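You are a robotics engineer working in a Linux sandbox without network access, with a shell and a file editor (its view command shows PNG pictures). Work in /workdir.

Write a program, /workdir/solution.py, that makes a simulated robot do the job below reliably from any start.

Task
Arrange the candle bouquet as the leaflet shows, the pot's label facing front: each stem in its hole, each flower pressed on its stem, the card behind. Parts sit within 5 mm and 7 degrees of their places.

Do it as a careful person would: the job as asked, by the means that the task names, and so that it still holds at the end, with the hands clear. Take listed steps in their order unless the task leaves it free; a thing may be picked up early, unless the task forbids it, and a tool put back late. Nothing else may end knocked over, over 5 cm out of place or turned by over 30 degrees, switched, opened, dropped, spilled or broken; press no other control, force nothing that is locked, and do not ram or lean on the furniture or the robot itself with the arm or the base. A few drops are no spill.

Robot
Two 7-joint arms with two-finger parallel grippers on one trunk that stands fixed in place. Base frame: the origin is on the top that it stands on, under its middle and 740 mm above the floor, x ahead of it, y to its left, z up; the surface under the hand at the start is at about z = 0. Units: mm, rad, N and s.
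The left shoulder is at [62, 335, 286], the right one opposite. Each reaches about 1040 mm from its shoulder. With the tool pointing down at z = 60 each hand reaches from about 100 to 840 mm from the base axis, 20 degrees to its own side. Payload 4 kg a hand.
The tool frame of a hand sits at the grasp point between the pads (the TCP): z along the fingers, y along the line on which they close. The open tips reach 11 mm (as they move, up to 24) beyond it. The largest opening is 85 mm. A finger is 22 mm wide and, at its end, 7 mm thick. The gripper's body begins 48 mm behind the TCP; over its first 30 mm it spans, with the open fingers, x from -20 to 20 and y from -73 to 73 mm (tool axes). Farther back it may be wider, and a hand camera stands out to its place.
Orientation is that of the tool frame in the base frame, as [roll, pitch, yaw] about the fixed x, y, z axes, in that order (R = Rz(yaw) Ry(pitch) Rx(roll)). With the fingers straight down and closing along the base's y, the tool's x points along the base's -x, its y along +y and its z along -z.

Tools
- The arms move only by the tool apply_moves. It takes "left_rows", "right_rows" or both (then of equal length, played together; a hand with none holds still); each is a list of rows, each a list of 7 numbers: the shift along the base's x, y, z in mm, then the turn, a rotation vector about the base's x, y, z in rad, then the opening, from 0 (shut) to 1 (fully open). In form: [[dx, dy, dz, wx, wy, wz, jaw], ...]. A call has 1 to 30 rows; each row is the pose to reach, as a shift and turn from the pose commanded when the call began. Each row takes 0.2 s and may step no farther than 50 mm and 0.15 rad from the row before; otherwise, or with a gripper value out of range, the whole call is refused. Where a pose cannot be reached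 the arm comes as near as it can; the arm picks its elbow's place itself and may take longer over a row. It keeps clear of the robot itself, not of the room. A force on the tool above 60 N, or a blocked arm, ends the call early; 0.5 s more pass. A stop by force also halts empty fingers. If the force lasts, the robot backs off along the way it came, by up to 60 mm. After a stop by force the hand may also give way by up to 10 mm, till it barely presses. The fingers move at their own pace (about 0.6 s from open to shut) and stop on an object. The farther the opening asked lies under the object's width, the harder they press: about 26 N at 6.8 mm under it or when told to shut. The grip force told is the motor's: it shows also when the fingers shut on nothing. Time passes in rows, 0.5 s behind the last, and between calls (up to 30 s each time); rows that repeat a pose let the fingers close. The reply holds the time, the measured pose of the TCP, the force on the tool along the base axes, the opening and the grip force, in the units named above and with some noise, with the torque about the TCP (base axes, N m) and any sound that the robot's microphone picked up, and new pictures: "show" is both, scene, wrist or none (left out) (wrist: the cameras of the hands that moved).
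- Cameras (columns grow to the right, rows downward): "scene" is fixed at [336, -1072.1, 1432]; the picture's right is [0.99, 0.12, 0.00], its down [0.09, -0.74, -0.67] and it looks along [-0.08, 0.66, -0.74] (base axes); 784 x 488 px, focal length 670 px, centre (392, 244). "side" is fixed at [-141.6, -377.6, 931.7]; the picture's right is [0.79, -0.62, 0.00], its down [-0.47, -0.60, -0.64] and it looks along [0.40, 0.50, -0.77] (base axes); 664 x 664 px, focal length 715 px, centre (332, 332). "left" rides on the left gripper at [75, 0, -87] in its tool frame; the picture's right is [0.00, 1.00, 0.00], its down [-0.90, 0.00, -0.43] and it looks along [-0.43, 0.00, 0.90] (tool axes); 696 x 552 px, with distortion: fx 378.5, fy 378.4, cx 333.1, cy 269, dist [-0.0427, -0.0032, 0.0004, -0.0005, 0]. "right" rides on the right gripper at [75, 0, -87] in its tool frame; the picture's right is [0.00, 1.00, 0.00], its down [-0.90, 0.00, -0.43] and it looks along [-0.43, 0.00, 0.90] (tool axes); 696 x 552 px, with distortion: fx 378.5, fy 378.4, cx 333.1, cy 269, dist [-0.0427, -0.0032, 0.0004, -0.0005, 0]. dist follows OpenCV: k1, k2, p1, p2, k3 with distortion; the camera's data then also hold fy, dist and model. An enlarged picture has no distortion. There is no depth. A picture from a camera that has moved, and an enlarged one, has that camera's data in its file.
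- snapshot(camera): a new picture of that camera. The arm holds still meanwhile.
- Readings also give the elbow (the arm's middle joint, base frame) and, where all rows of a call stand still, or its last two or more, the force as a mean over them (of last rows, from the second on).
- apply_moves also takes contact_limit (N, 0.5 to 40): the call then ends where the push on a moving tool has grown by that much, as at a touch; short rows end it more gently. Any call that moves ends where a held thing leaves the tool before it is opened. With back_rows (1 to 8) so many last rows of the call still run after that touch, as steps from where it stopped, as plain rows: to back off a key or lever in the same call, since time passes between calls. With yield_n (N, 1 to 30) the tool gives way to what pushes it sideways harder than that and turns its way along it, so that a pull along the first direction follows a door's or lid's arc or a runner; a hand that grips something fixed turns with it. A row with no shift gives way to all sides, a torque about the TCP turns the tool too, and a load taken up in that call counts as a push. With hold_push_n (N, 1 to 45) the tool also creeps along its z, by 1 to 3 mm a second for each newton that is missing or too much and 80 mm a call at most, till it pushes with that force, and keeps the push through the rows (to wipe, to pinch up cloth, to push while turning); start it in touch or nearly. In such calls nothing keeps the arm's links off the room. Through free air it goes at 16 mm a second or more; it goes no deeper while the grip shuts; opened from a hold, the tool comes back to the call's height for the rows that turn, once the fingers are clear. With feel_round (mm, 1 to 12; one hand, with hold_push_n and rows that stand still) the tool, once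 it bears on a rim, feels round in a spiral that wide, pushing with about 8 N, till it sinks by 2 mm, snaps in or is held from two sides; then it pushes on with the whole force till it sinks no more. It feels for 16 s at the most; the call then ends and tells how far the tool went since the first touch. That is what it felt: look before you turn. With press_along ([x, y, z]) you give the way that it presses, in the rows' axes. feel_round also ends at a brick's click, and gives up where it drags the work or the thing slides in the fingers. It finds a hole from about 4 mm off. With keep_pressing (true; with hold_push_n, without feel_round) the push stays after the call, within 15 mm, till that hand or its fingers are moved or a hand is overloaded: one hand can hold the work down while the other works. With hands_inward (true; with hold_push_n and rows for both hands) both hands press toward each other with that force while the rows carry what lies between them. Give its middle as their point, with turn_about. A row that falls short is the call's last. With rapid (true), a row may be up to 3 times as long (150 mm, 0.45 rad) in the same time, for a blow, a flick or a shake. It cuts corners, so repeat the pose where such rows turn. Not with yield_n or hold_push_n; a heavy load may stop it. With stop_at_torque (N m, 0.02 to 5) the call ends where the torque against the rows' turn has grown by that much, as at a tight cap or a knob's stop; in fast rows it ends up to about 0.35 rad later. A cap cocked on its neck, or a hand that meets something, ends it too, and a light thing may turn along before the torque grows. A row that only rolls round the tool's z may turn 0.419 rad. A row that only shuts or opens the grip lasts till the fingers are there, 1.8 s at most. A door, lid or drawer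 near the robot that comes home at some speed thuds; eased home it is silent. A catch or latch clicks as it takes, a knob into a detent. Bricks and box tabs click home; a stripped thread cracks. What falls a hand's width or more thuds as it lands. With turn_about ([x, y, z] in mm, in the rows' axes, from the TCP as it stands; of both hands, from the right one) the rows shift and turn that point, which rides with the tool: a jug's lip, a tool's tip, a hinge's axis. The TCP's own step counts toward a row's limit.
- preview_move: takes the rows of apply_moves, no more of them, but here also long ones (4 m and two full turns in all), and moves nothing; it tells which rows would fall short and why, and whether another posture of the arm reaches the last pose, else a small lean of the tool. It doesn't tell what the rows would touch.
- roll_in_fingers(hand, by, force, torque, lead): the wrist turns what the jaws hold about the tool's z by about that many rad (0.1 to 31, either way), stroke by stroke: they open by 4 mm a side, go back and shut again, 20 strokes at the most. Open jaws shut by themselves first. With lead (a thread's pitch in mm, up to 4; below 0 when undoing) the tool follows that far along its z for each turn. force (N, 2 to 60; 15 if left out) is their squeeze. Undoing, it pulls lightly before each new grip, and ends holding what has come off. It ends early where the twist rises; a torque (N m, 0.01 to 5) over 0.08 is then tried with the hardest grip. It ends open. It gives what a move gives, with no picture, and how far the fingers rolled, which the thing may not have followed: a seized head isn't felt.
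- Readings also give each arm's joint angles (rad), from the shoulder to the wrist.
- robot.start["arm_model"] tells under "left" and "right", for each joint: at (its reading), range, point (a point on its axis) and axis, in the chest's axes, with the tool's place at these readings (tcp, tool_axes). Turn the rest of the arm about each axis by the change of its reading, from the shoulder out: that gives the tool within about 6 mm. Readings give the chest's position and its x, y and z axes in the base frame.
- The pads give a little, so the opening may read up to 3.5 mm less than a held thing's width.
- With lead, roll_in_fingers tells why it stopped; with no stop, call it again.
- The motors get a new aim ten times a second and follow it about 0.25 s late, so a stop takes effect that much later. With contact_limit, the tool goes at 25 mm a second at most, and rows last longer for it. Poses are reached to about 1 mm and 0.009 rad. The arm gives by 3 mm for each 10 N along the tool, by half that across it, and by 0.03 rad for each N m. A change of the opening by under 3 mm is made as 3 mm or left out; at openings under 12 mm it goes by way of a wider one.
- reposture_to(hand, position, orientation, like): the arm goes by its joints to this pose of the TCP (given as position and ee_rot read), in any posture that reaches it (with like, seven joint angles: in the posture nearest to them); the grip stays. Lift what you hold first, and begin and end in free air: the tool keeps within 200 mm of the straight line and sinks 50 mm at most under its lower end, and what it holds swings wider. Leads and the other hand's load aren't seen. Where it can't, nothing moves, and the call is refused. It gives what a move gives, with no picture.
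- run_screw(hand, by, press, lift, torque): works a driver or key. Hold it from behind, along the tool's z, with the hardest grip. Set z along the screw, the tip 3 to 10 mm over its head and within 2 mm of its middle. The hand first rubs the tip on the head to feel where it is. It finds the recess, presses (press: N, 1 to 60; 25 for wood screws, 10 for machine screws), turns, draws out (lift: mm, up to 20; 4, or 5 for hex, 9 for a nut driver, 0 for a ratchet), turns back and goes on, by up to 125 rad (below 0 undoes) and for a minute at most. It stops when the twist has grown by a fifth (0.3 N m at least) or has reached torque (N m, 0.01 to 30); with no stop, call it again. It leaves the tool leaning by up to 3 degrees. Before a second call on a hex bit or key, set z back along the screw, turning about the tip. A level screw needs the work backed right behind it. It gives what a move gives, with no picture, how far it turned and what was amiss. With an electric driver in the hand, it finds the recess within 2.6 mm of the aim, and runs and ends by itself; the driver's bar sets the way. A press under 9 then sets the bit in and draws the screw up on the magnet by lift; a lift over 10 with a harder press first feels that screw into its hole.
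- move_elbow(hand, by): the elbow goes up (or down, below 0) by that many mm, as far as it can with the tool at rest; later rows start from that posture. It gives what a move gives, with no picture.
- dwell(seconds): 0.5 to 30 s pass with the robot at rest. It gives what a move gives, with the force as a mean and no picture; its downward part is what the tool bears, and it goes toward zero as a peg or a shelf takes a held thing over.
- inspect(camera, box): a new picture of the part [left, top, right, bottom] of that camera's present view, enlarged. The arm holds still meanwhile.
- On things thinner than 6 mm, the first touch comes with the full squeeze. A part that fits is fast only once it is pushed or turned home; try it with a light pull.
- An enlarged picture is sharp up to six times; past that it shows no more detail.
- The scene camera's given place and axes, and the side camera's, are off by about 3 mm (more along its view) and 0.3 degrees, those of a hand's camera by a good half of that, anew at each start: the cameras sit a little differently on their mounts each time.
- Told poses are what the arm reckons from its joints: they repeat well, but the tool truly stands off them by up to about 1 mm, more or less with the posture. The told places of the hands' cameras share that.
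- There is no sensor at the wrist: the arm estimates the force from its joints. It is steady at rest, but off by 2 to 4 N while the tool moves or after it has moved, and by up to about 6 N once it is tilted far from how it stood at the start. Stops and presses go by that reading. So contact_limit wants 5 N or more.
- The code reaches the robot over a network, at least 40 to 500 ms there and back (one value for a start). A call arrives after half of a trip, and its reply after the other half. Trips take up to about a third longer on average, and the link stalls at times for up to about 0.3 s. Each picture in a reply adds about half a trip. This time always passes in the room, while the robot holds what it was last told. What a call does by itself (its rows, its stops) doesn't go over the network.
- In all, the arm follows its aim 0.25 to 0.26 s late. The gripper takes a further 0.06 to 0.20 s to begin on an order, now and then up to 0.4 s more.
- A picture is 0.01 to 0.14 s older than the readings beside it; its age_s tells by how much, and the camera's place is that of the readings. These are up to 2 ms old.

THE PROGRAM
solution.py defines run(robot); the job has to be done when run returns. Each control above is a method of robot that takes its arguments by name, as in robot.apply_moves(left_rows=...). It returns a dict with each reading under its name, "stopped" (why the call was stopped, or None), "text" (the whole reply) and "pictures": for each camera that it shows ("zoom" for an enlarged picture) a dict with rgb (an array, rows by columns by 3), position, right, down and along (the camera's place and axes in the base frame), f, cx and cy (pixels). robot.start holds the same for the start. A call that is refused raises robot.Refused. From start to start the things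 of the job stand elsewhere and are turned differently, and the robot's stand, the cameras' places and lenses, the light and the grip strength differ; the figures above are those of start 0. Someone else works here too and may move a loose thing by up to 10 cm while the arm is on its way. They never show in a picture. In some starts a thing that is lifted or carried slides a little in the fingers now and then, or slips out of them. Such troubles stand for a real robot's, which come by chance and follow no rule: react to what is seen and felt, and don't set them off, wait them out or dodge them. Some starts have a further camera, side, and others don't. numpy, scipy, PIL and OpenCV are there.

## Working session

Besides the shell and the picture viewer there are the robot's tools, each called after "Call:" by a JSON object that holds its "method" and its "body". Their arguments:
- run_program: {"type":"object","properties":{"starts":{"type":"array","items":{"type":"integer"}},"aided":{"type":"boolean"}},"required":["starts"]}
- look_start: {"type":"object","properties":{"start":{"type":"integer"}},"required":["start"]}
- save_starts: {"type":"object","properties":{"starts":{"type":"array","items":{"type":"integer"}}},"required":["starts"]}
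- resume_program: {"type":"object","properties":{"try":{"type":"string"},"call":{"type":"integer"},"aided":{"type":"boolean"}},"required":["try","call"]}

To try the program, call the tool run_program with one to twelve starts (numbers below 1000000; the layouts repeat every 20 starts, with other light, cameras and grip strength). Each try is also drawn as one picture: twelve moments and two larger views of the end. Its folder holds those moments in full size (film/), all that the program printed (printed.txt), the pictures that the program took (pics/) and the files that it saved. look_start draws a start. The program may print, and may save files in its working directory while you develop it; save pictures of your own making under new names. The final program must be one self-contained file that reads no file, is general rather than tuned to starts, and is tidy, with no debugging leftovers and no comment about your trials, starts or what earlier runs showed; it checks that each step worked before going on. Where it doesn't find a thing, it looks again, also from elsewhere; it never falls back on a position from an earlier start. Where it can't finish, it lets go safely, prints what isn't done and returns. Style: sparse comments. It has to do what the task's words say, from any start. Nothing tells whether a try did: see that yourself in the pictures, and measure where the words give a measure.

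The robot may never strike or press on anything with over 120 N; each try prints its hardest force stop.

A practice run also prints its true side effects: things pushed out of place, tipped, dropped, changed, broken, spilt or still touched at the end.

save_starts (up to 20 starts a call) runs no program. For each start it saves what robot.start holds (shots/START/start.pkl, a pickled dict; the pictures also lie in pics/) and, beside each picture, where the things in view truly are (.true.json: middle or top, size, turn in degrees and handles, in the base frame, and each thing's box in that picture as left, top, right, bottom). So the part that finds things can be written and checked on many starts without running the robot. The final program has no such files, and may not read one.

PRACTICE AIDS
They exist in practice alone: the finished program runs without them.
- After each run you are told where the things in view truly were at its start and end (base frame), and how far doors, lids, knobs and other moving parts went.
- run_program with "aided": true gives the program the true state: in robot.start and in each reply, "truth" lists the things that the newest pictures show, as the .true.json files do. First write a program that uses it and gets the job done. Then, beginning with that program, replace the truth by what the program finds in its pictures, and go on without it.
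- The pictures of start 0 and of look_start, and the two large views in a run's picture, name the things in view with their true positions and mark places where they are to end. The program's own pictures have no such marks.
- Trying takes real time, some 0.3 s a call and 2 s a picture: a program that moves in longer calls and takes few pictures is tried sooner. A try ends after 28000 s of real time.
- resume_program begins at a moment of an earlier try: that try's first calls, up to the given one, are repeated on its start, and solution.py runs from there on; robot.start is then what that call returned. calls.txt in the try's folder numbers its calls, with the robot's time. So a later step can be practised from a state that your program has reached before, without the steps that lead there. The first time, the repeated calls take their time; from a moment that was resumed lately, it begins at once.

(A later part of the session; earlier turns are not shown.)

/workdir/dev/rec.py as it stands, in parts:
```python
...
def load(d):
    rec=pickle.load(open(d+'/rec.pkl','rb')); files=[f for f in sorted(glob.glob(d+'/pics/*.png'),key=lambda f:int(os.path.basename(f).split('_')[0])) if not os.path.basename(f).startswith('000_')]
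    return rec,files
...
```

```bash
cd /workdir; cat dev/p3.py; cat dev/dbg.py
```

```text
# ---------------------------------------------------------------- the job


def grips(kind):
    """Ways to hold a part, as (cost, pose of the tool in the part's frame)."""
    height = dict(rose=36, daisy=33, tulip=37, short=67).get(kind, LENGTH[kind] - 6)
    liked = 22 if kind in FLOWERS else 15
    for yaw, tilt in product((90, 270) if kind == 'card' else range(0, 360, 15), (0, 15, 22, 30)):
        if tilt > 15 or kind not in FLOWERS:
            yield abs(tilt - liked) / 20, (height * UP, tool(yaw, tilt))


def opening(kind):
    return WIDTH[kind] + (16 if kind in FLOWERS else 20)


class Job:
    def __init__(self, robot):
        readings = dict(robot.start)
        self.arms = [Arm(robot, name, readings) for name in ('left', 'right')]
        self.fixtures = [Thing('post', [0, 0, 0])] + [Thing('post', [*arm.shoulder[:2], 0]) for arm in self.arms]
        self.backdrop = np.zeros((0, 3))
        self.pot, self.floor, self.loose = None, 150, []
        self.placed = {}
        self.home = {arm: (np.array([400., 200 * arm.side, 390]), tool(180)) for arm in self.arms}

    # ---- what is where

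    def in_pot(self):
        return {step: part.carried(ORIGIN, self.pot.pose) for step, part in self.placed.items()}

    def things(self, *but):
        things = self.fixtures + self.loose + ([self.pot] if self.pot else [])
        things += [part for step, part in self.in_pot().items() if step not in but]
        return [thing for thing in things if thing not in but]

    def obstacles(self, arm, *but):
        others = [other.hand() for other in self.arms if other is not arm]
        return np.vstack([self.backdrop] + [thing.cloud() for thing in self.things(*but) + others])

    def note(self, step, part):
        self.placed[step] = part.carried(self.pot.pose, ORIGIN)

    def stem_in(self, hole):
        return next(step for step in STEPS if step[1] == hole)

    def seat(self, step):
        """The part where it belongs, upright."""
        kind, hole = step
        foot = self.pot.world(HOLES[hole]) - HOLE_DEPTH * UP
        if kind in FLOWERS:
            return Thing(kind, foot + (LENGTH[self.stem_in(hole)[0]] - SOCKET_DEPTH) * UP, self.pot.R)
        return Thing(kind, foot, self.pot.R, HOLE_DEPTH + 1)

    # ---- getting about

    def travel(self, arm, p, R):
        """Goes up, over and down, no higher than it takes to pass everything."""
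        cloud, here, routes = self.obstacles(arm), arm.pose, []
        for height in max(here[0][2], p[2]) + np.arange(0, 260, 20):
            a, b = (np.append(here[0][:2], height), here[1]), (np.append(p[:2], height), R)
            poses = arm.line(a, b, 15)
            room = min(arm.posture(*pose)[0] for pose in poses)
            free = min(clearance(cloud, [arm.hand(pose)] + ([arm.held(pose)] if arm.load else []), self.floor)
                       for pose in [a] + poses)
            routes.append((min(free, 18) + 2 * np.clip(room, -2, 0), -height, a, b))
            if routes[-1][0] >= 18:
                break
        for pose in max(routes, key=lambda route: route[:2])[2:] + ((p, R),):
            if norm(pose[0] - arm.pose[0]) > 2 or norm((pose[1] - arm.pose[1]).ravel()) > .03:
                arm.trim()
                arm.move(*pose)
                if arm.readings['stopped'] or norm(pose[0] - arm.pose[0]) > 15:
                    raise Mishap('the arm was stopped on its way')

    def park(self, arm):
        self.travel(arm, *self.home[arm])

    def use(self, arm):
        for other in self.arms:
            if other is not arm:
                self.park(other)

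    def go_see(self, arm, target, merit, distances=(200, 260)):
        """Brings the camera to the free viewpoint on target whose sight line has the most merit."""
        cloud, options = self.obstacles(arm), []
        for yaw, tilt, distance in product(range(0, 360, 15), (-22, 0, 22), distances):
            R = tool(yaw, tilt)
            sight = R @ unit(np.array([-.3, 0, 1]))
            p = target - distance * sight - R @ CAMERA
            room = arm.posture(p, R)[0]
            if room > 0:
                options.append((merit(sight, R) + min(room, 1) / 2 - distance / 500, p, R))
        for _, p, R in sorted(options, key=lambda option: -option[0]):
            if clearance(cloud, [arm.hand((p, R))], self.floor) > 20:
                return self.travel(arm, p, R)
        raise Mishap('there is no place to look from')

    # ---- the pot

    def spot_pot(self, views, height):
        places = grid(np.arange(100, 750, 3), np.arange(-600, 600, 3), [height])
        for _, pot in search(Thing('pot', ORIGIN[0]), views, places, [np.eye(3)], .25)[:4]:
            near = pot.p + grid(np.arange(-6, 7, 1.5), np.arange(-6, 7, 1.5), [0])
            for _, pot in search(pot, views, near, [spin(a) for a in range(-30, 30, 3)], .3)[:1]:
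                return pot

    def find_pot(self):
        for x, y, z in ((400, 200, 390), (520, 200, 330), (330, 420, 390), (300, 200, 390)):
            views = []
            for arm in self.arms:
                self.travel(arm, np.array([x, y * arm.side, z], float), tool(180))
                views.append(arm.look())
            self.pot = self.spot_pot(views, 73)
            if self.pot:
                break
        else:
            raise Mishap('the pot was not found')
        self.home = {arm: (np.array([max(self.pot.p[0] + 45, 340), self.pot.p[1] + 330 * arm.side, 390]), tool(180))
                     for arm in self.arms}

    def calibrate(self, arm):
        """Measures the camera's colour cast and how it sits on the hand, from views of the pot."""
        self.use(arm)
        views, seen = [], []
        for _ in range(4):
            self.go_see(arm, self.pot.p, lambda sight, R: min([norm((R - old).ravel()) for old in seen] or [R[0, 0]]),
                        (240, 280))
            seen.append(arm.pose[1])
            views.append(arm.look(self.pot.world(circle(70, 12))) if views else arm.look())
        board = self.pot.world(np.vstack([circle(r, 60, -POT_HEIGHT) for r in (110, 130, 150)]))
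        board = board[~hidden(board, views[0].eye, [self.pot, views[0].hand])]
        colours = views[0].colours(views[0].project(board)[None])[0] * views[0].white
        greyest = np.argsort(np.ptp(colours, axis=1) / (colours.sum(1) + 1))[:len(colours) // 2]
        arm.white = np.median(colours[greyest], 0)
        play, x = np.array([2, 2, 2, .004, .004, .004, 5, 5, 5, .1]), np.zeros(10)

        def posed(x):
            for view in views:
                view.set_mount((x * play)[:6])
            return self.pot.moved(self.pot.p + (x * play)[6:9], turn(x[9] * play[9] * UP) @ self.pot.R)

        def errors(x):
            pot = posed(x)
            return np.concatenate([edge_errors(view, pot, e) for view, e in zip(views, edges)])

        for view in views:
            view.set_white(arm.white)
        for reach in (5, 4, 2.5, 1.2, .7):
            pot = posed(x)
            edges = [find_edges(view, pot, [], reach) for view in views]
            x = adjust(errors, np.vstack(edges)[:, 9], x, 1.5 + 4 * reach)
        if np.mean((abs(errors(x)) < 3) * np.vstack(edges)[:, 9]) < .5:
            raise Mishap('the pot was not seen well')
        arm.mount, self.pot = (x * play)[:6], posed(x)

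    def track_pot(self, arm):
        """Measures the pot afresh from where the hand is."""
        view = arm.look(self.pot.world(circle(70, 12)))
        others = self.things(self.pot) + ([arm.held(view.hand.pose)] if arm.load else [])
        pot, (match,) = fit(self.pot, [view], others, [3, 3, .5, .01, .01, 2])
        if match < .2:
            raise Mishap('the pot is not where it was')
        self.pot = pot

    # ---- the loose parts

    def survey(self):
        """Finds the parts that are not in the pot."""
        views = []
        for arm in self.arms:
            self.use(arm)
            self.travel(arm, self.pot.p * [1, 1, 0] + [-10, 110 * arm.side, 360], tool(180, -10))
            views.append(arm.look())
            self.park(arm)
            views.append(arm.look())
        self.floor = self.pot.p[2] - POT_HEIGHT
        area = self.pot.p * [1, 1, 0] + grid(np.arange(-220, 220, 2), np.arange(-460, 460, 2), [self.floor])
        area = area[norm((area - self.pot.p)[:, :2]) > 85]
        found = []
        for kind in LENGTH:
            standing = Thing(kind, ORIGIN[0], sunk=-1 if kind in FLOWERS else RACK_DEPTH + 1)
            places = area + (PEG_HEIGHT if kind in FLOWERS else 1) * UP
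            turns = [spin(a) for a in range(-90, 90, 15)] if kind == 'card' else [np.eye(3)]
            found += search(standing, views, places, turns, .4)
        self.loose = []
        for _, part in sorted(found, key=lambda item: -item[0]):
            wanted = sum(step[0] == part.kind for step in STEPS if step not in self.placed)
            if (sum(other.kind == part.kind for other in self.loose) < wanted
                    and all(norm(other.p - part.p) > 25 for other in self.loose)):
                part = fit(part, views, self.things(), [4, 4, .6, 1, 1, 10])[0]
                self.loose.append(part)
                self.fixtures.append(Thing('peg' if part.kind in FLOWERS else 'rack', [*part.p[:2], self.floor]))
        back = max(thing.p[0] + 40 for thing in self.loose + [self.pot.moved(self.pot.p + [120, 0, 0], self.pot.R)])
        slope = grid([0], np.arange(-300, 300, 15), np.arange(0, 290, 10))
        self.backdrop = slope + slope[:, 2:] * [.7, 0, 0] + [back, self.pot.p[1], self.floor]

    # ---- planning

    def placing(self, arm, step, load, cloud):
        """The best way to set down a load (given in the tool frame), as (cost, tool pose), or None."""
        seat, options = self.seat(step), []
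        for degrees in (0, 180) if seat.kind == 'card' else range(0, 360, 15):
            R = spin(degrees) @ seat.R @ load.R.T
            p = seat.p - R @ load.p
            room = min(arm.posture(p + rise * UP, R)[0] for rise in (0, 130))
            if room > 0:
                flipped = seat.kind == 'card' and degrees == 180
                options.append((1 - min(room, 1) + (1 - R[0, 0]) / 10 + flipped, p, R))
        best = None
        for cost, p, R in sorted(options, key=lambda option: option[0]):
            if best and cost > best[0]:
                break
            free = min(clearance(cloud, [arm.hand((p + rise * UP, R), opening(seat.kind))], self.floor)
                       for rise in (0, 25))
            cost += max(0, 12 - free) / 8
            if free > 3 and (not best or cost < best[0]):
                best = cost, (p, R)
        return best

    def picking(self, arm, step, part, goal_cloud):
        """The best way to take a part so that it can be set down, as (cost, tool pose), or None."""
        cloud, options, placings = self.obstacles(arm, part), [], {}
        for cost, (p, R) in grips(part.kind):
            pose = part.world(p), part.R @ R
            room = min(arm.posture(pose[0] + rise * UP, pose[1])[0] for rise in (0, 150))
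            if room > 0:
                options.append((cost + 1 - min(room, 1) + (1 - pose[1][0, 0]) / 10, pose))
        best = None
        for cost, pose in sorted(options, key=lambda option: option[0]):
            if best and cost > best[0]:
                break
            free = min(clearance(cloud, [arm.hand((pose[0] + rise * UP, pose[1]), gap)], self.floor)
                       for rise, gap in ((0, WIDTH[part.kind]), (0, opening(part.kind)), (30, opening(part.kind))))
            if free < 3:
                continue
            load = part.carried(pose, ORIGIN)
            key = tuple(np.append(load.axis * 50, load.p).round())
            if key not in placings:
                placings[key] = self.placing(arm, step, load, goal_cloud)
            if placings[key]:
                cost += max(0, 12 - free) / 8 + placings[key][0]
                if not best or cost < best[0]:
                    best = cost, pose
        return best

    def goal_cloud(self, step):
        skipped = (self.pot, self.stem_in(step[1]))
        return np.vstack([self.backdrop] + [thing.cloud() for thing in self.things(*skipped)])

    # ---- one step

    def grip(self, arm, kind):
        """Shuts on the part; wax is squeezed by degrees, and only till it is held well."""
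        width = WIDTH[kind]
        if kind in FLOWERS:
            arm.jaws(width + 2)
            for under in (5, 8, 11, 14):
                arm.jaws(width - under)
                if arm.read('grip_force') > 17:
                    break
        else:
            arm.jaws(0)
        if abs(arm.read('finger_gap') - width + 1) > 4:
            raise Mishap('the fingers missed it')

    def pick(self, step):
        kind, cloud = step[0], self.goal_cloud(step)
        parts = [part for part in self.loose if part.kind == kind]
        if not parts:
            raise Mishap('it was not found')
        part = min(parts, key=lambda part: norm(part.p - self.seat(step).p))
        for arm in sorted(self.arms, key=lambda arm: arm.side * (self.pot.p[1] - part.p[1])):
            self.use(arm)
            plan = self.picking(arm, step, part, cloud)
            if plan:
                break
        else:
            raise Mishap('it cannot be reached')
        p, R = plan[1]
        rise = part.top[2] - p[2] + 50
        arm.gap = opening(kind)
        self.travel(arm, p + rise * UP, R)
        view = arm.look(np.array([part.at(max(part.sunk, 0)), part.top]), 25)
        seen, (match,) = fit(part, [view], self.things(part), [4, 4, .6, 1.5, 1.5, 10])
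        if match < .2:
            raise Mishap('it is not where it was')
        p, R = seen.world(part.local(p)), seen.R @ part.R.T @ R
        self.loose.remove(part)
        arm.settle(p + (rise - 20) * UP, R)
        if arm.lower(rise - 20, 10, 5):
            raise Mishap('the fingers hit something')
        self.grip(arm, kind)
        arm.hold(seen)
        arm.move(p + 35 * UP, step=12)
        return arm

    def check_load(self, arm, view):
        """Measures how the part sits in the fingers."""
        part = arm.held(view.hand.pose)
        part.sunk = -np.inf
        part, (match,) = fit(part, [view], [], [1, .8, 3, 2, 4, 1], *view.hand.pose)
        if match < .1:
            raise Mishap('it is not seen in the fingers')
        arm.hold(part, view.hand.pose)

    def check_placed(self, arm, step, view):
        """Measures a part in the pot, which may lean a little in its hole."""
        part, pivot = self.seat(step), self.pot.world(HOLES[step[1]]) - HOLE_DEPTH / 2 * UP
        others = self.things(step, self.pot) + ([arm.held(view.hand.pose)] if arm.load else [])
        part, (match,) = fit(part, [view], others, [.4, .4, .5, 1.5, 1.5, 5], pivot)
        if match < .1:
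            raise Mishap(f'the {step[0]} is not seen in its place')
        self.note(step, part)
        return part

    def aim(self, arm, step, foot):
        """The tool pose at which the load stands upright with its foot at a point."""
        part = arm.held()
        R = swing(part.axis, UP) @ arm.pose[1]
        if part.kind == 'card':
            across = self.pot.R.T @ R @ arm.load.R[:, 0]
            R = turn(-np.arctan(across[1] / across[0]) * UP) @ R
        return foot - R @ arm.load.p, R

    def hover(self, arm, step, rise):
        plan = self.placing(arm, step, arm.load, self.goal_cloud(step))
        if not plan:
            raise Mishap('its place cannot be reached')
        p, R = plan[1]
        p = p + rise * UP
        if step[0] not in FLOWERS:
            sight = R @ (CAMERA - arm.load.p)
            p[:2] += sight[:2] / sight[2] * (rise - HOLE_DEPTH - 5)
        self.travel(arm, p, R)
        part = arm.held()
        self.check_load(arm, arm.look(np.array([part.p, part.top]), 20))
        self.track_pot(arm)

    def let_go(self, arm):
        kind, arm.load = arm.load.kind, None
        arm.jaws(opening(kind))

    def plant(self, arm, step):
        self.hover(arm, step, HOLE_DEPTH + 30)
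        mouth = self.pot.world(HOLES[step[1]])
        arm.settle(*self.aim(arm, step, mouth + 12 * UP))
        arm.lower(12 + HOLE_DEPTH + 1, 12)
        if arm.held().p[2] > mouth[2] - 15:
            raise Mishap('it missed the hole')
        self.let_go(arm)

    def press_on(self, arm, step):
        self.hover(arm, step, SOCKET_DEPTH + 25)
        below = self.stem_in(step[1])
        top = self.seat(below).top
        tip = self.check_placed(arm, below, arm.look(np.array([top, top - 25 * UP]), 15)).top
        arm.settle(*self.aim(arm, step, tip + 8 * UP))
        arm.lower(8 + 7, 8, 2)
        if arm.held().p[2] > tip[2] - 4:
            raise Mishap('it missed the stem')
        p, R = self.aim(arm, step, top - 7 * UP)
        text = arm.move(p, R)
        for depth in (7, 9, 11, 13):
            text += arm.move(p - depth * UP, R, step=2)
            if 'snap' in text or arm.read('ft_force')[2] > 26:
                break
        arm.move(arm.pose[0] + UP)
        if 'snap' not in text:
            raise Mishap('it did not snap on')
        self.let_go(arm)

    def do(self, step):
        arm = self.pick(step)
        (self.press_on if step[0] in FLOWERS else self.plant)(arm, step)
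        part = self.seat(step)
        self.note(step, part)
        arm.move(arm.pose[0] + (part.top[2] - arm.pose[0][2] + 55) * UP, step=20)
        self.check_placed(arm, step, arm.look(np.array([part.at(max(part.sunk, 0)), part.top]), 25))

    def work(self):
        self.find_pot()
        for arm in self.arms:
            self.calibrate(arm)
        self.survey()
        for step in STEPS:
            self.do(step)
        for arm in self.arms:
            self.park(arm)


def run(robot):
    Job(robot).work()


# ======== practice only ========
import pickle as _pk, time as _tm, traceback as _tb
np.set_printoptions(precision=1, suppress=True, linewidth=200)
_L = open('log.txt', 'a', buffering=1); _REC = []; _S = dict(n=0, truth=None, job=None, tag='', clock=0)
def _log(*a): print(f"{_S['clock']:6.1f}", *a, file=_L)
_NAME = dict(short='short', medium='medium', long='long', rose='rose', daisy='daisy', tulip='tulip', card='card', pot='flower pot')
def _truth(t):
    c = [x for x in _S['truth'] or [] if _NAME[t.kind] in x['name']]
    m = t.p if t.kind == 'pot' else t.at(LENGTH[t.kind] / 2)
    if not c: return None, None
    x = min(c, key=lambda x: norm(np.array(x['centre']) - m))
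    return x, m - x['centre']
def _pack(t): return (t.kind, t.p, t.R, t.sunk)
def _pv(v): return dict(n=v.picture['n'], p=v.hand.p, R=v.hand.R, gap=v.picture['gap'], mount=v.mount_, white=v.white)
_sm = View.set_mount
def _set_mount(self, m): self.mount_ = np.array(m); _sm(self, m)
View.set_mount = _set_mount
class _Spy:
    def __init__(s, r): s.r = r; s.start = r.start; s.Refused = r.Refused
    def __getattr__(s, name):
        def call(**k):
            r = getattr(s.r, name)(**k)
            _S['clock'] = r.get('clock', _S['clock'])
            if r.get('truth') is not None: _S['truth'] = r['truth']
            for pic in (r.get('pictures') or {}).values():
                pic['n'] = _S['n']; _S['n'] += 1
                pic['gap'] = float(_S['job'].arms[0].readings[k['camera'] + '_finger_gap']) if 'camera' in k else 0
                _REC.append(('pic', pic['n'], _S['tag'], r.get('truth')))
            if name not in ('snapshot', 'inspect', 'preview_move'):
                h = 'left' if 'left_rows' in k or k.get('hand') == 'left' else 'right'
                ex = [l[:70] for l in r['text'].split('\n') if l and not l.startswith(('left_', 'right_', 'chest', 'clock', 'left j', 'right j', 'truth'))]
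                _log('    .', h[0], len(k.get(h + '_rows', [])), np.array(r[h + '_position']), 'F', np.array(r[h + '_ft_force']), 'g', r[h + '_finger_gap'], r[h + '_grip_force'], 'q', np.array(r[h + '_joint angles']), ex or '')
            return r
        return call
_fit = fit
def fit(thing, views, others, play, pivot=None, frame=np.eye(3), **k):
    t = _tm.process_time()
    out = _fit(thing, views, others, play, pivot, frame, **k)
    x, e = _truth(out[0])
    _REC.append(('fit', _S['tag'], dict(thing=_pack(thing), views=[_pv(v) for v in views], others=[_pack(o) for o in others if o.kind != 'hand'], play=play, pivot=pivot, frame=frame, out=_pack(out[0]), match=out[1], truth=x, k=k)))
    _log('  fit', _S['tag'], thing.kind, 'pic', [v.picture['n'] for v in views], 'moved', out[0].p - thing.p, 'tilt %.1f' % angle(out[0].axis, UP), 'match', np.round(np.array(out[1]) * 100), 'err', e, x and x['tilt'], '%.1fs' % (_tm.process_time() - t))
    return out
def _wrap(name):
    f = getattr(Job, name)
    def g(self, *a, **k):
        old = _S['tag']; _S['tag'] = name; _S['job'] = self
        if name not in ('check_load', 'check_placed', 'track_pot'): _log(name, [getattr(x, 'name', x) for x in a if isinstance(x, (tuple, Arm, str))])
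        try: out = f(self, *a, **k)
        except Mishap as e:
            if not hasattr(e, 'told'):
                e.told = True; _log('MISHAP in', name, e); print('MISHAP', _S['clock'], name, [x for x in a if isinstance(x, (tuple, str))], e)
            raise
        finally: _S['tag'] = old
        if name == 'calibrate': _log('  mount', a[0].mount[:3], np.degrees(a[0].mount[3:]).round(2).tolist(), 'pot', self.pot.p, 'white', a[0].white)
        if name == 'survey':
            _REC.append(('survey', _S['n'], _pack(self.pot), [(x.mount, x.white) for x in self.arms], [_pack(t) for t in self.loose]))
            for t in self.loose: _log('  found', t.kind, t.p, t.axis)
        return out
    setattr(Job, name, g)
for _n in 'find_pot calibrate survey pick grip plant press_on do check_load check_placed track_pot face_front recover refind_pot review confirm lay_down label_side turn_pot'.split():
    if hasattr(Job, _n): _wrap(_n)
_run = run
def run(robot):
    try: _run(_Spy(robot))
    except Exception:
        _log(_tb.format_exc()); print(_tb.format_exc()[-400:])
    finally:
        _pk.dump(_REC, open('rec.pkl', 'wb')); print('t', _S['clock'], 'pics', _S['n'], 'cpu %.0f' % _tm.process_time())
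```

```bash
cd /workdir; cat dev/rec.py dev/t2.py dev/common.py dev/x1.py; ls runs; ls runs/014* | head -30; cat shots/0/pics/*scene*.true.json | python3 -c "
import json,sys
d=json.load(sys.stdin)
for x in (d if isinstance(d,list) else d.get('things',d)): print(x)
" | cut -c1-260
```

```text
import sys; sys.path.insert(0,'dev')
from common import *
import pickle, main as M
def load(d):
    rec=pickle.load(open(d+'/rec.pkl','rb')); files=[f for f in sorted(glob.glob(d+'/pics/*.png'),key=lambda f:int(os.path.basename(f).split('_')[0])) if not os.path.basename(f).startswith('000_')]
    return rec,files
def thing(t): return t and M.Thing(*t)
def view(v,files):
    return M.View(loadpic(files[v['n']]),M.Thing('hand',v['p'],v['R'],pieces=M.hand_shape(int(np.clip(v['gap'],0,85)))[:7]),v['mount'],v['white'])
def fits(d):
    rec,files=load(d)
    for r in rec:
        if r[0]=='fit': yield r[1],r[2],files
def refit(f,files,**over):
    vs=[view(v,files) for v in f['views']]; f={**f,**over}; others=[thing(o) for o in f['others']]
    t,m=M.fit(thing(f['thing']),vs,others,f['play'],f['pivot'],f['frame'],**f['k'])
    return t,m,vs,others
def show(f,files,t=None,text=''):
    ims=[]
    for v in f['views']:
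        im=draw(M,view(v,files),t or thing(f['out']),[thing(o) for o in f['others']])
        cv2.putText(im,f"{text} {f['thing'][0]} pic{v['n']} m{f['match'][0]:.2f}",(5,25),0,.8,(255,255,255),2); ims.append(im)
    return ims
if __name__=='__main__':
    import re
    ims=[]
    for d in sys.argv[3:]:
        for tag,f,files in fits(d):
            if re.search(sys.argv[1],f"{tag} {f['thing'][0]} pic{f['views'][-1]['n']} "): ims+=show(f,files,text=d.split('start')[1]+' '+tag)
    cols=int(sys.argv[2]); print(len(ims)); mont(ims[:cols*(cols)],cols,w=min(696,1560//cols))
import sys; sys.path.insert(0,'dev')
from rec import *
import time,re
ims=[]
for d in sys.argv[3:]:
  for tag,f,files in fits(d):
    if not re.search(sys.argv[1],f"{tag} {f['thing'][0]} pic{f['views'][-1]['n']} "): continue
    t0=time.time(); t,m,vs,o=refit(f,files); x=f['truth']
    print(d[5:],tag,t.kind,f['views'][-1]['n'],'mv',t.p-f['thing'][1],'tilt %.1f'%M.angle(t.axis,M.UP),np.round(m,2),'err',x and t.kind!='pot' and t.at(M.LENGTH[t.kind]/2)-x['centre'],x and x['tilt'],'%.1f'%(time.time()-t0)); f['match']=m; ims+=show(f,files,t,d.split('start')[1])
c=int(sys.argv[2])
if c: mont(ims[:c*c],c,w=min(696,1560//c))
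import json,glob,os,sys,numpy as np,cv2
from PIL import Image
np.set_printoptions(precision=2,suppress=True,linewidth=220)
def loadpic(f):
    p=json.load(open(f[:-4]+'.json')); p={k:np.array(v) if isinstance(v,list) else v for k,v in p.items()}; p['rgb']=np.array(Image.open(f).convert('RGB')); return p
def draw(M,view,thing,others,reach=.7,held=False,zoom=1,im=None):
    if im is None:
        im=cv2.resize(view.picture['rgb'],None,fx=zoom,fy=zoom,interpolation=cv2.INTER_CUBIC)
        im=(255*(im/255.)**.75).astype('uint8')
    e=M.find_edges(view,thing,others,reach)
    if len(e):
        px=view.project(thing.world(e[:,:3])); er=M.edge_errors(view,thing,e)
        for p,r,ee in zip(px,er,e):
            c=(0,255,255) if ee[9] and abs(r)<2 else (255,255,0) if ee[9] else (255,0,0)
            cv2.circle(im,tuple(np.round(((p+.5)*zoom-.5)).astype(int).tolist()),1 ,c,-1)
    return im
def mont(ims,cols,out='dev/m.png',w=None):
    if w: ims=[cv2.resize(i,(w,int(i.shape[0]*w/i.shape[1])),interpolation=cv2.INTER_AREA) for i in ims]
    W=max(i.shape[1] for i in ims);H=max(i.shape[0] for i in ims)
    o=np.zeros((H*((len(ims)+cols-1)//cols),W*cols,3),'uint8')
    for k,i in enumerate(ims): o[k//cols*H:k//cols*H+i.shape[0],k%cols*W:k%cols*W+i.shape[1]]=i
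    Image.fromarray(o).save(out)


def _work(self):
    import pickle
    from PIL import Image
    self.find_pot()
    for arm in self.arms:
        self.calibrate(arm)
    self.survey()
    L, R = self.arms
    for step in (('long', 6), ('card', 0)):
        arm = self.pick(step)
        self.travel(arm, self.pot.p + [0, 130, 260], tool(180))
        T = tool(90, 40)
        self.travel(R, self.pot.p + [0, -150, 290] - T @ CAMERA, T)
        part = arm.held()
        for i, pts in enumerate(([part.p, part.top], [part.p], [part.at(LENGTH[step[0]] - 20)])):
            v = R.look(np.array(pts), 15)
            pickle.dump((v.picture, part.p, part.R), open(f'{step[0]}{i}.pkl', 'wb')); Image.fromarray(v.picture['rgb']).save(f'{step[0]}{i}.png')
        self.park(R)
        try:
            self.plant(arm, step)
            self.note(step, self.seat(step))
        except Mishap:
            arm.lower(40, 25); self.let_go(arm)
        arm.move(arm.pose[0] + 60 * UP)
Job.work = _work
002_start0
003_start0
004_start5
005_start5
006_start5
007_start0
007_start1
007_start2
007_start3
007_start5
007_start8
008_start5
009_start10
009_start11
009_start12
009_start13
009_start14
009_start15
009_start16
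009_start17
009_start4
009_start6
009_start7
009_start9
010_start5
011_start5
012_start0
012_start5
013_start5
014_start0
014_start5
runs/014_start0:
calls.txt
film
film.png
log.txt
pics
printed.txt
rec.pkl
solution.py

runs/014_start5:
calls.txt
film
film.png
log.txt
pics
printed.txt
rec.pkl
solution.py
{'name': 'long stem', 'centre': [438.0, 220.0, 78.0], 'size': [7.0, 7.0, 130.0], 'yaw': -90.0, 'tilt': 2, 'foot_top_z': [13.0, 143.0], 'box': [483, 221, 488, 242]}
{'name': 'medium stem', 'centre': [339.0, 221.0, 63.0], 'size': [7.0, 7.0, 100.0], 'yaw': -90.0, 'tilt': 2, 'foot_top_z': [13.0, 113.0], 'box': [448, 218, 451, 239]}
{'name': 'medium stem', 'centre': [389.0, 221.0, 63.0], 'size': [7.0, 7.0, 100.0], 'yaw': -90.0, 'tilt': 2, 'foot_top_z': [13.0, 113.0]}
{'name': 'short stem', 'centre': [240.0, 220.0, 48.0], 'size': [7.0, 7.0, 70.0], 'yaw': -90.0, 'tilt': 0, 'foot_top_z': [13.0, 83.0]}
{'name': 'short stem', 'centre': [190.0, 220.0, 48.0], 'size': [7.0, 7.0, 70.0], 'yaw': -90.0, 'tilt': 0, 'foot_top_z': [13.0, 83.0], 'box': [395, 222, 398, 235]}
{'name': 'short stem', 'centre': [290.0, 220.0, 48.0], 'size': [7.0, 7.0, 70.0], 'yaw': -90.0, 'tilt': 0, 'foot_top_z': [13.0, 83.0]}
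{'name': 'card pick', 'centre': [317.0, 329.0, 98.0], 'size': [56.0, 8.0, 169.0], 'yaw': -90.0, 'tilt': 2, 'foot_top_z': [12.0, 183.0], 'box': [442, 167, 450, 211]}
{'name': 'wax rose', 'centre': [315.0, -270.0, 49.0], 'size': [43.0, 43.0, 49.0], 'yaw': -90.0, 'tilt': 0, 'foot_top_z': [24.0, 73.0], 'box': [417, 378, 435, 396]}
{'name': 'wax tulip', 'centre': [410.0, -270.0, 51.0], 'size': [35.0, 35.0, 54.0], 'yaw': -90.0, 'tilt': 0, 'foot_top_z': [24.0, 78.0], 'box': [459, 382, 475, 400]}
{'name': 'wax tulip', 'centre': [220.0, -175.0, 51.0], 'size': [35.0, 35.0, 54.0], 'yaw': -90.0, 'tilt': 0, 'foot_top_z': [24.0, 78.0], 'box': [383, 340, 398, 357]}
{'name': 'wax daisy', 'centre': [220.0, -270.0, 45.0], 'size': [44.0, 44.0, 42.0], 'yaw': -90.0, 'tilt': 0, 'foot_top_z': [24.0, 66.0], 'box': [376, 374, 395, 392]}
{'name': 'wax rose', 'centre': [410.0, -175.0, 49.0], 'size': [43.0, 43.0, 49.0], 'yaw': -90.0, 'tilt': 0, 'foot_top_z': [24.0, 73.0], 'box': [460, 348, 478, 365]}
{'name': 'wax daisy', 'centre': [315.0, -175.0, 45.0], 'size': [44.0, 44.0, 42.0], 'yaw': -90.0, 'tilt': 0, 'foot_top_z': [24.0, 66.0], 'box': [420, 344, 438, 361]}
{'name': 'flower pot', 'centre': [315.0, 30.0, 44.0], 'size': [156.0, 156.0, 62.0], 'yaw': -90.0, 'tilt': 0, 'foot_top_z': [13.0, 75.0], 'box': [406, 259, 466, 314]}
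{'name': 'bouquet leaflet', 'centre': [585.0, 30.0, 133.0], 'size': [420.0, 193.0, 265.0], 'yaw': -90.0, 'tilt': 0, 'foot_top_z': [0.0, 265.0], 'box': [499, 182, 584, 381]}
{'name': 'pale work board', 'centre': [315.0, 30.0, 19.0], 'size': [760.0, 320.0, 38.0], 'yaw': -90.0, 'tilt': 0, 'foot_top_z': [0.0, 38.0], 'box': [354, 193, 497, 436]}
```

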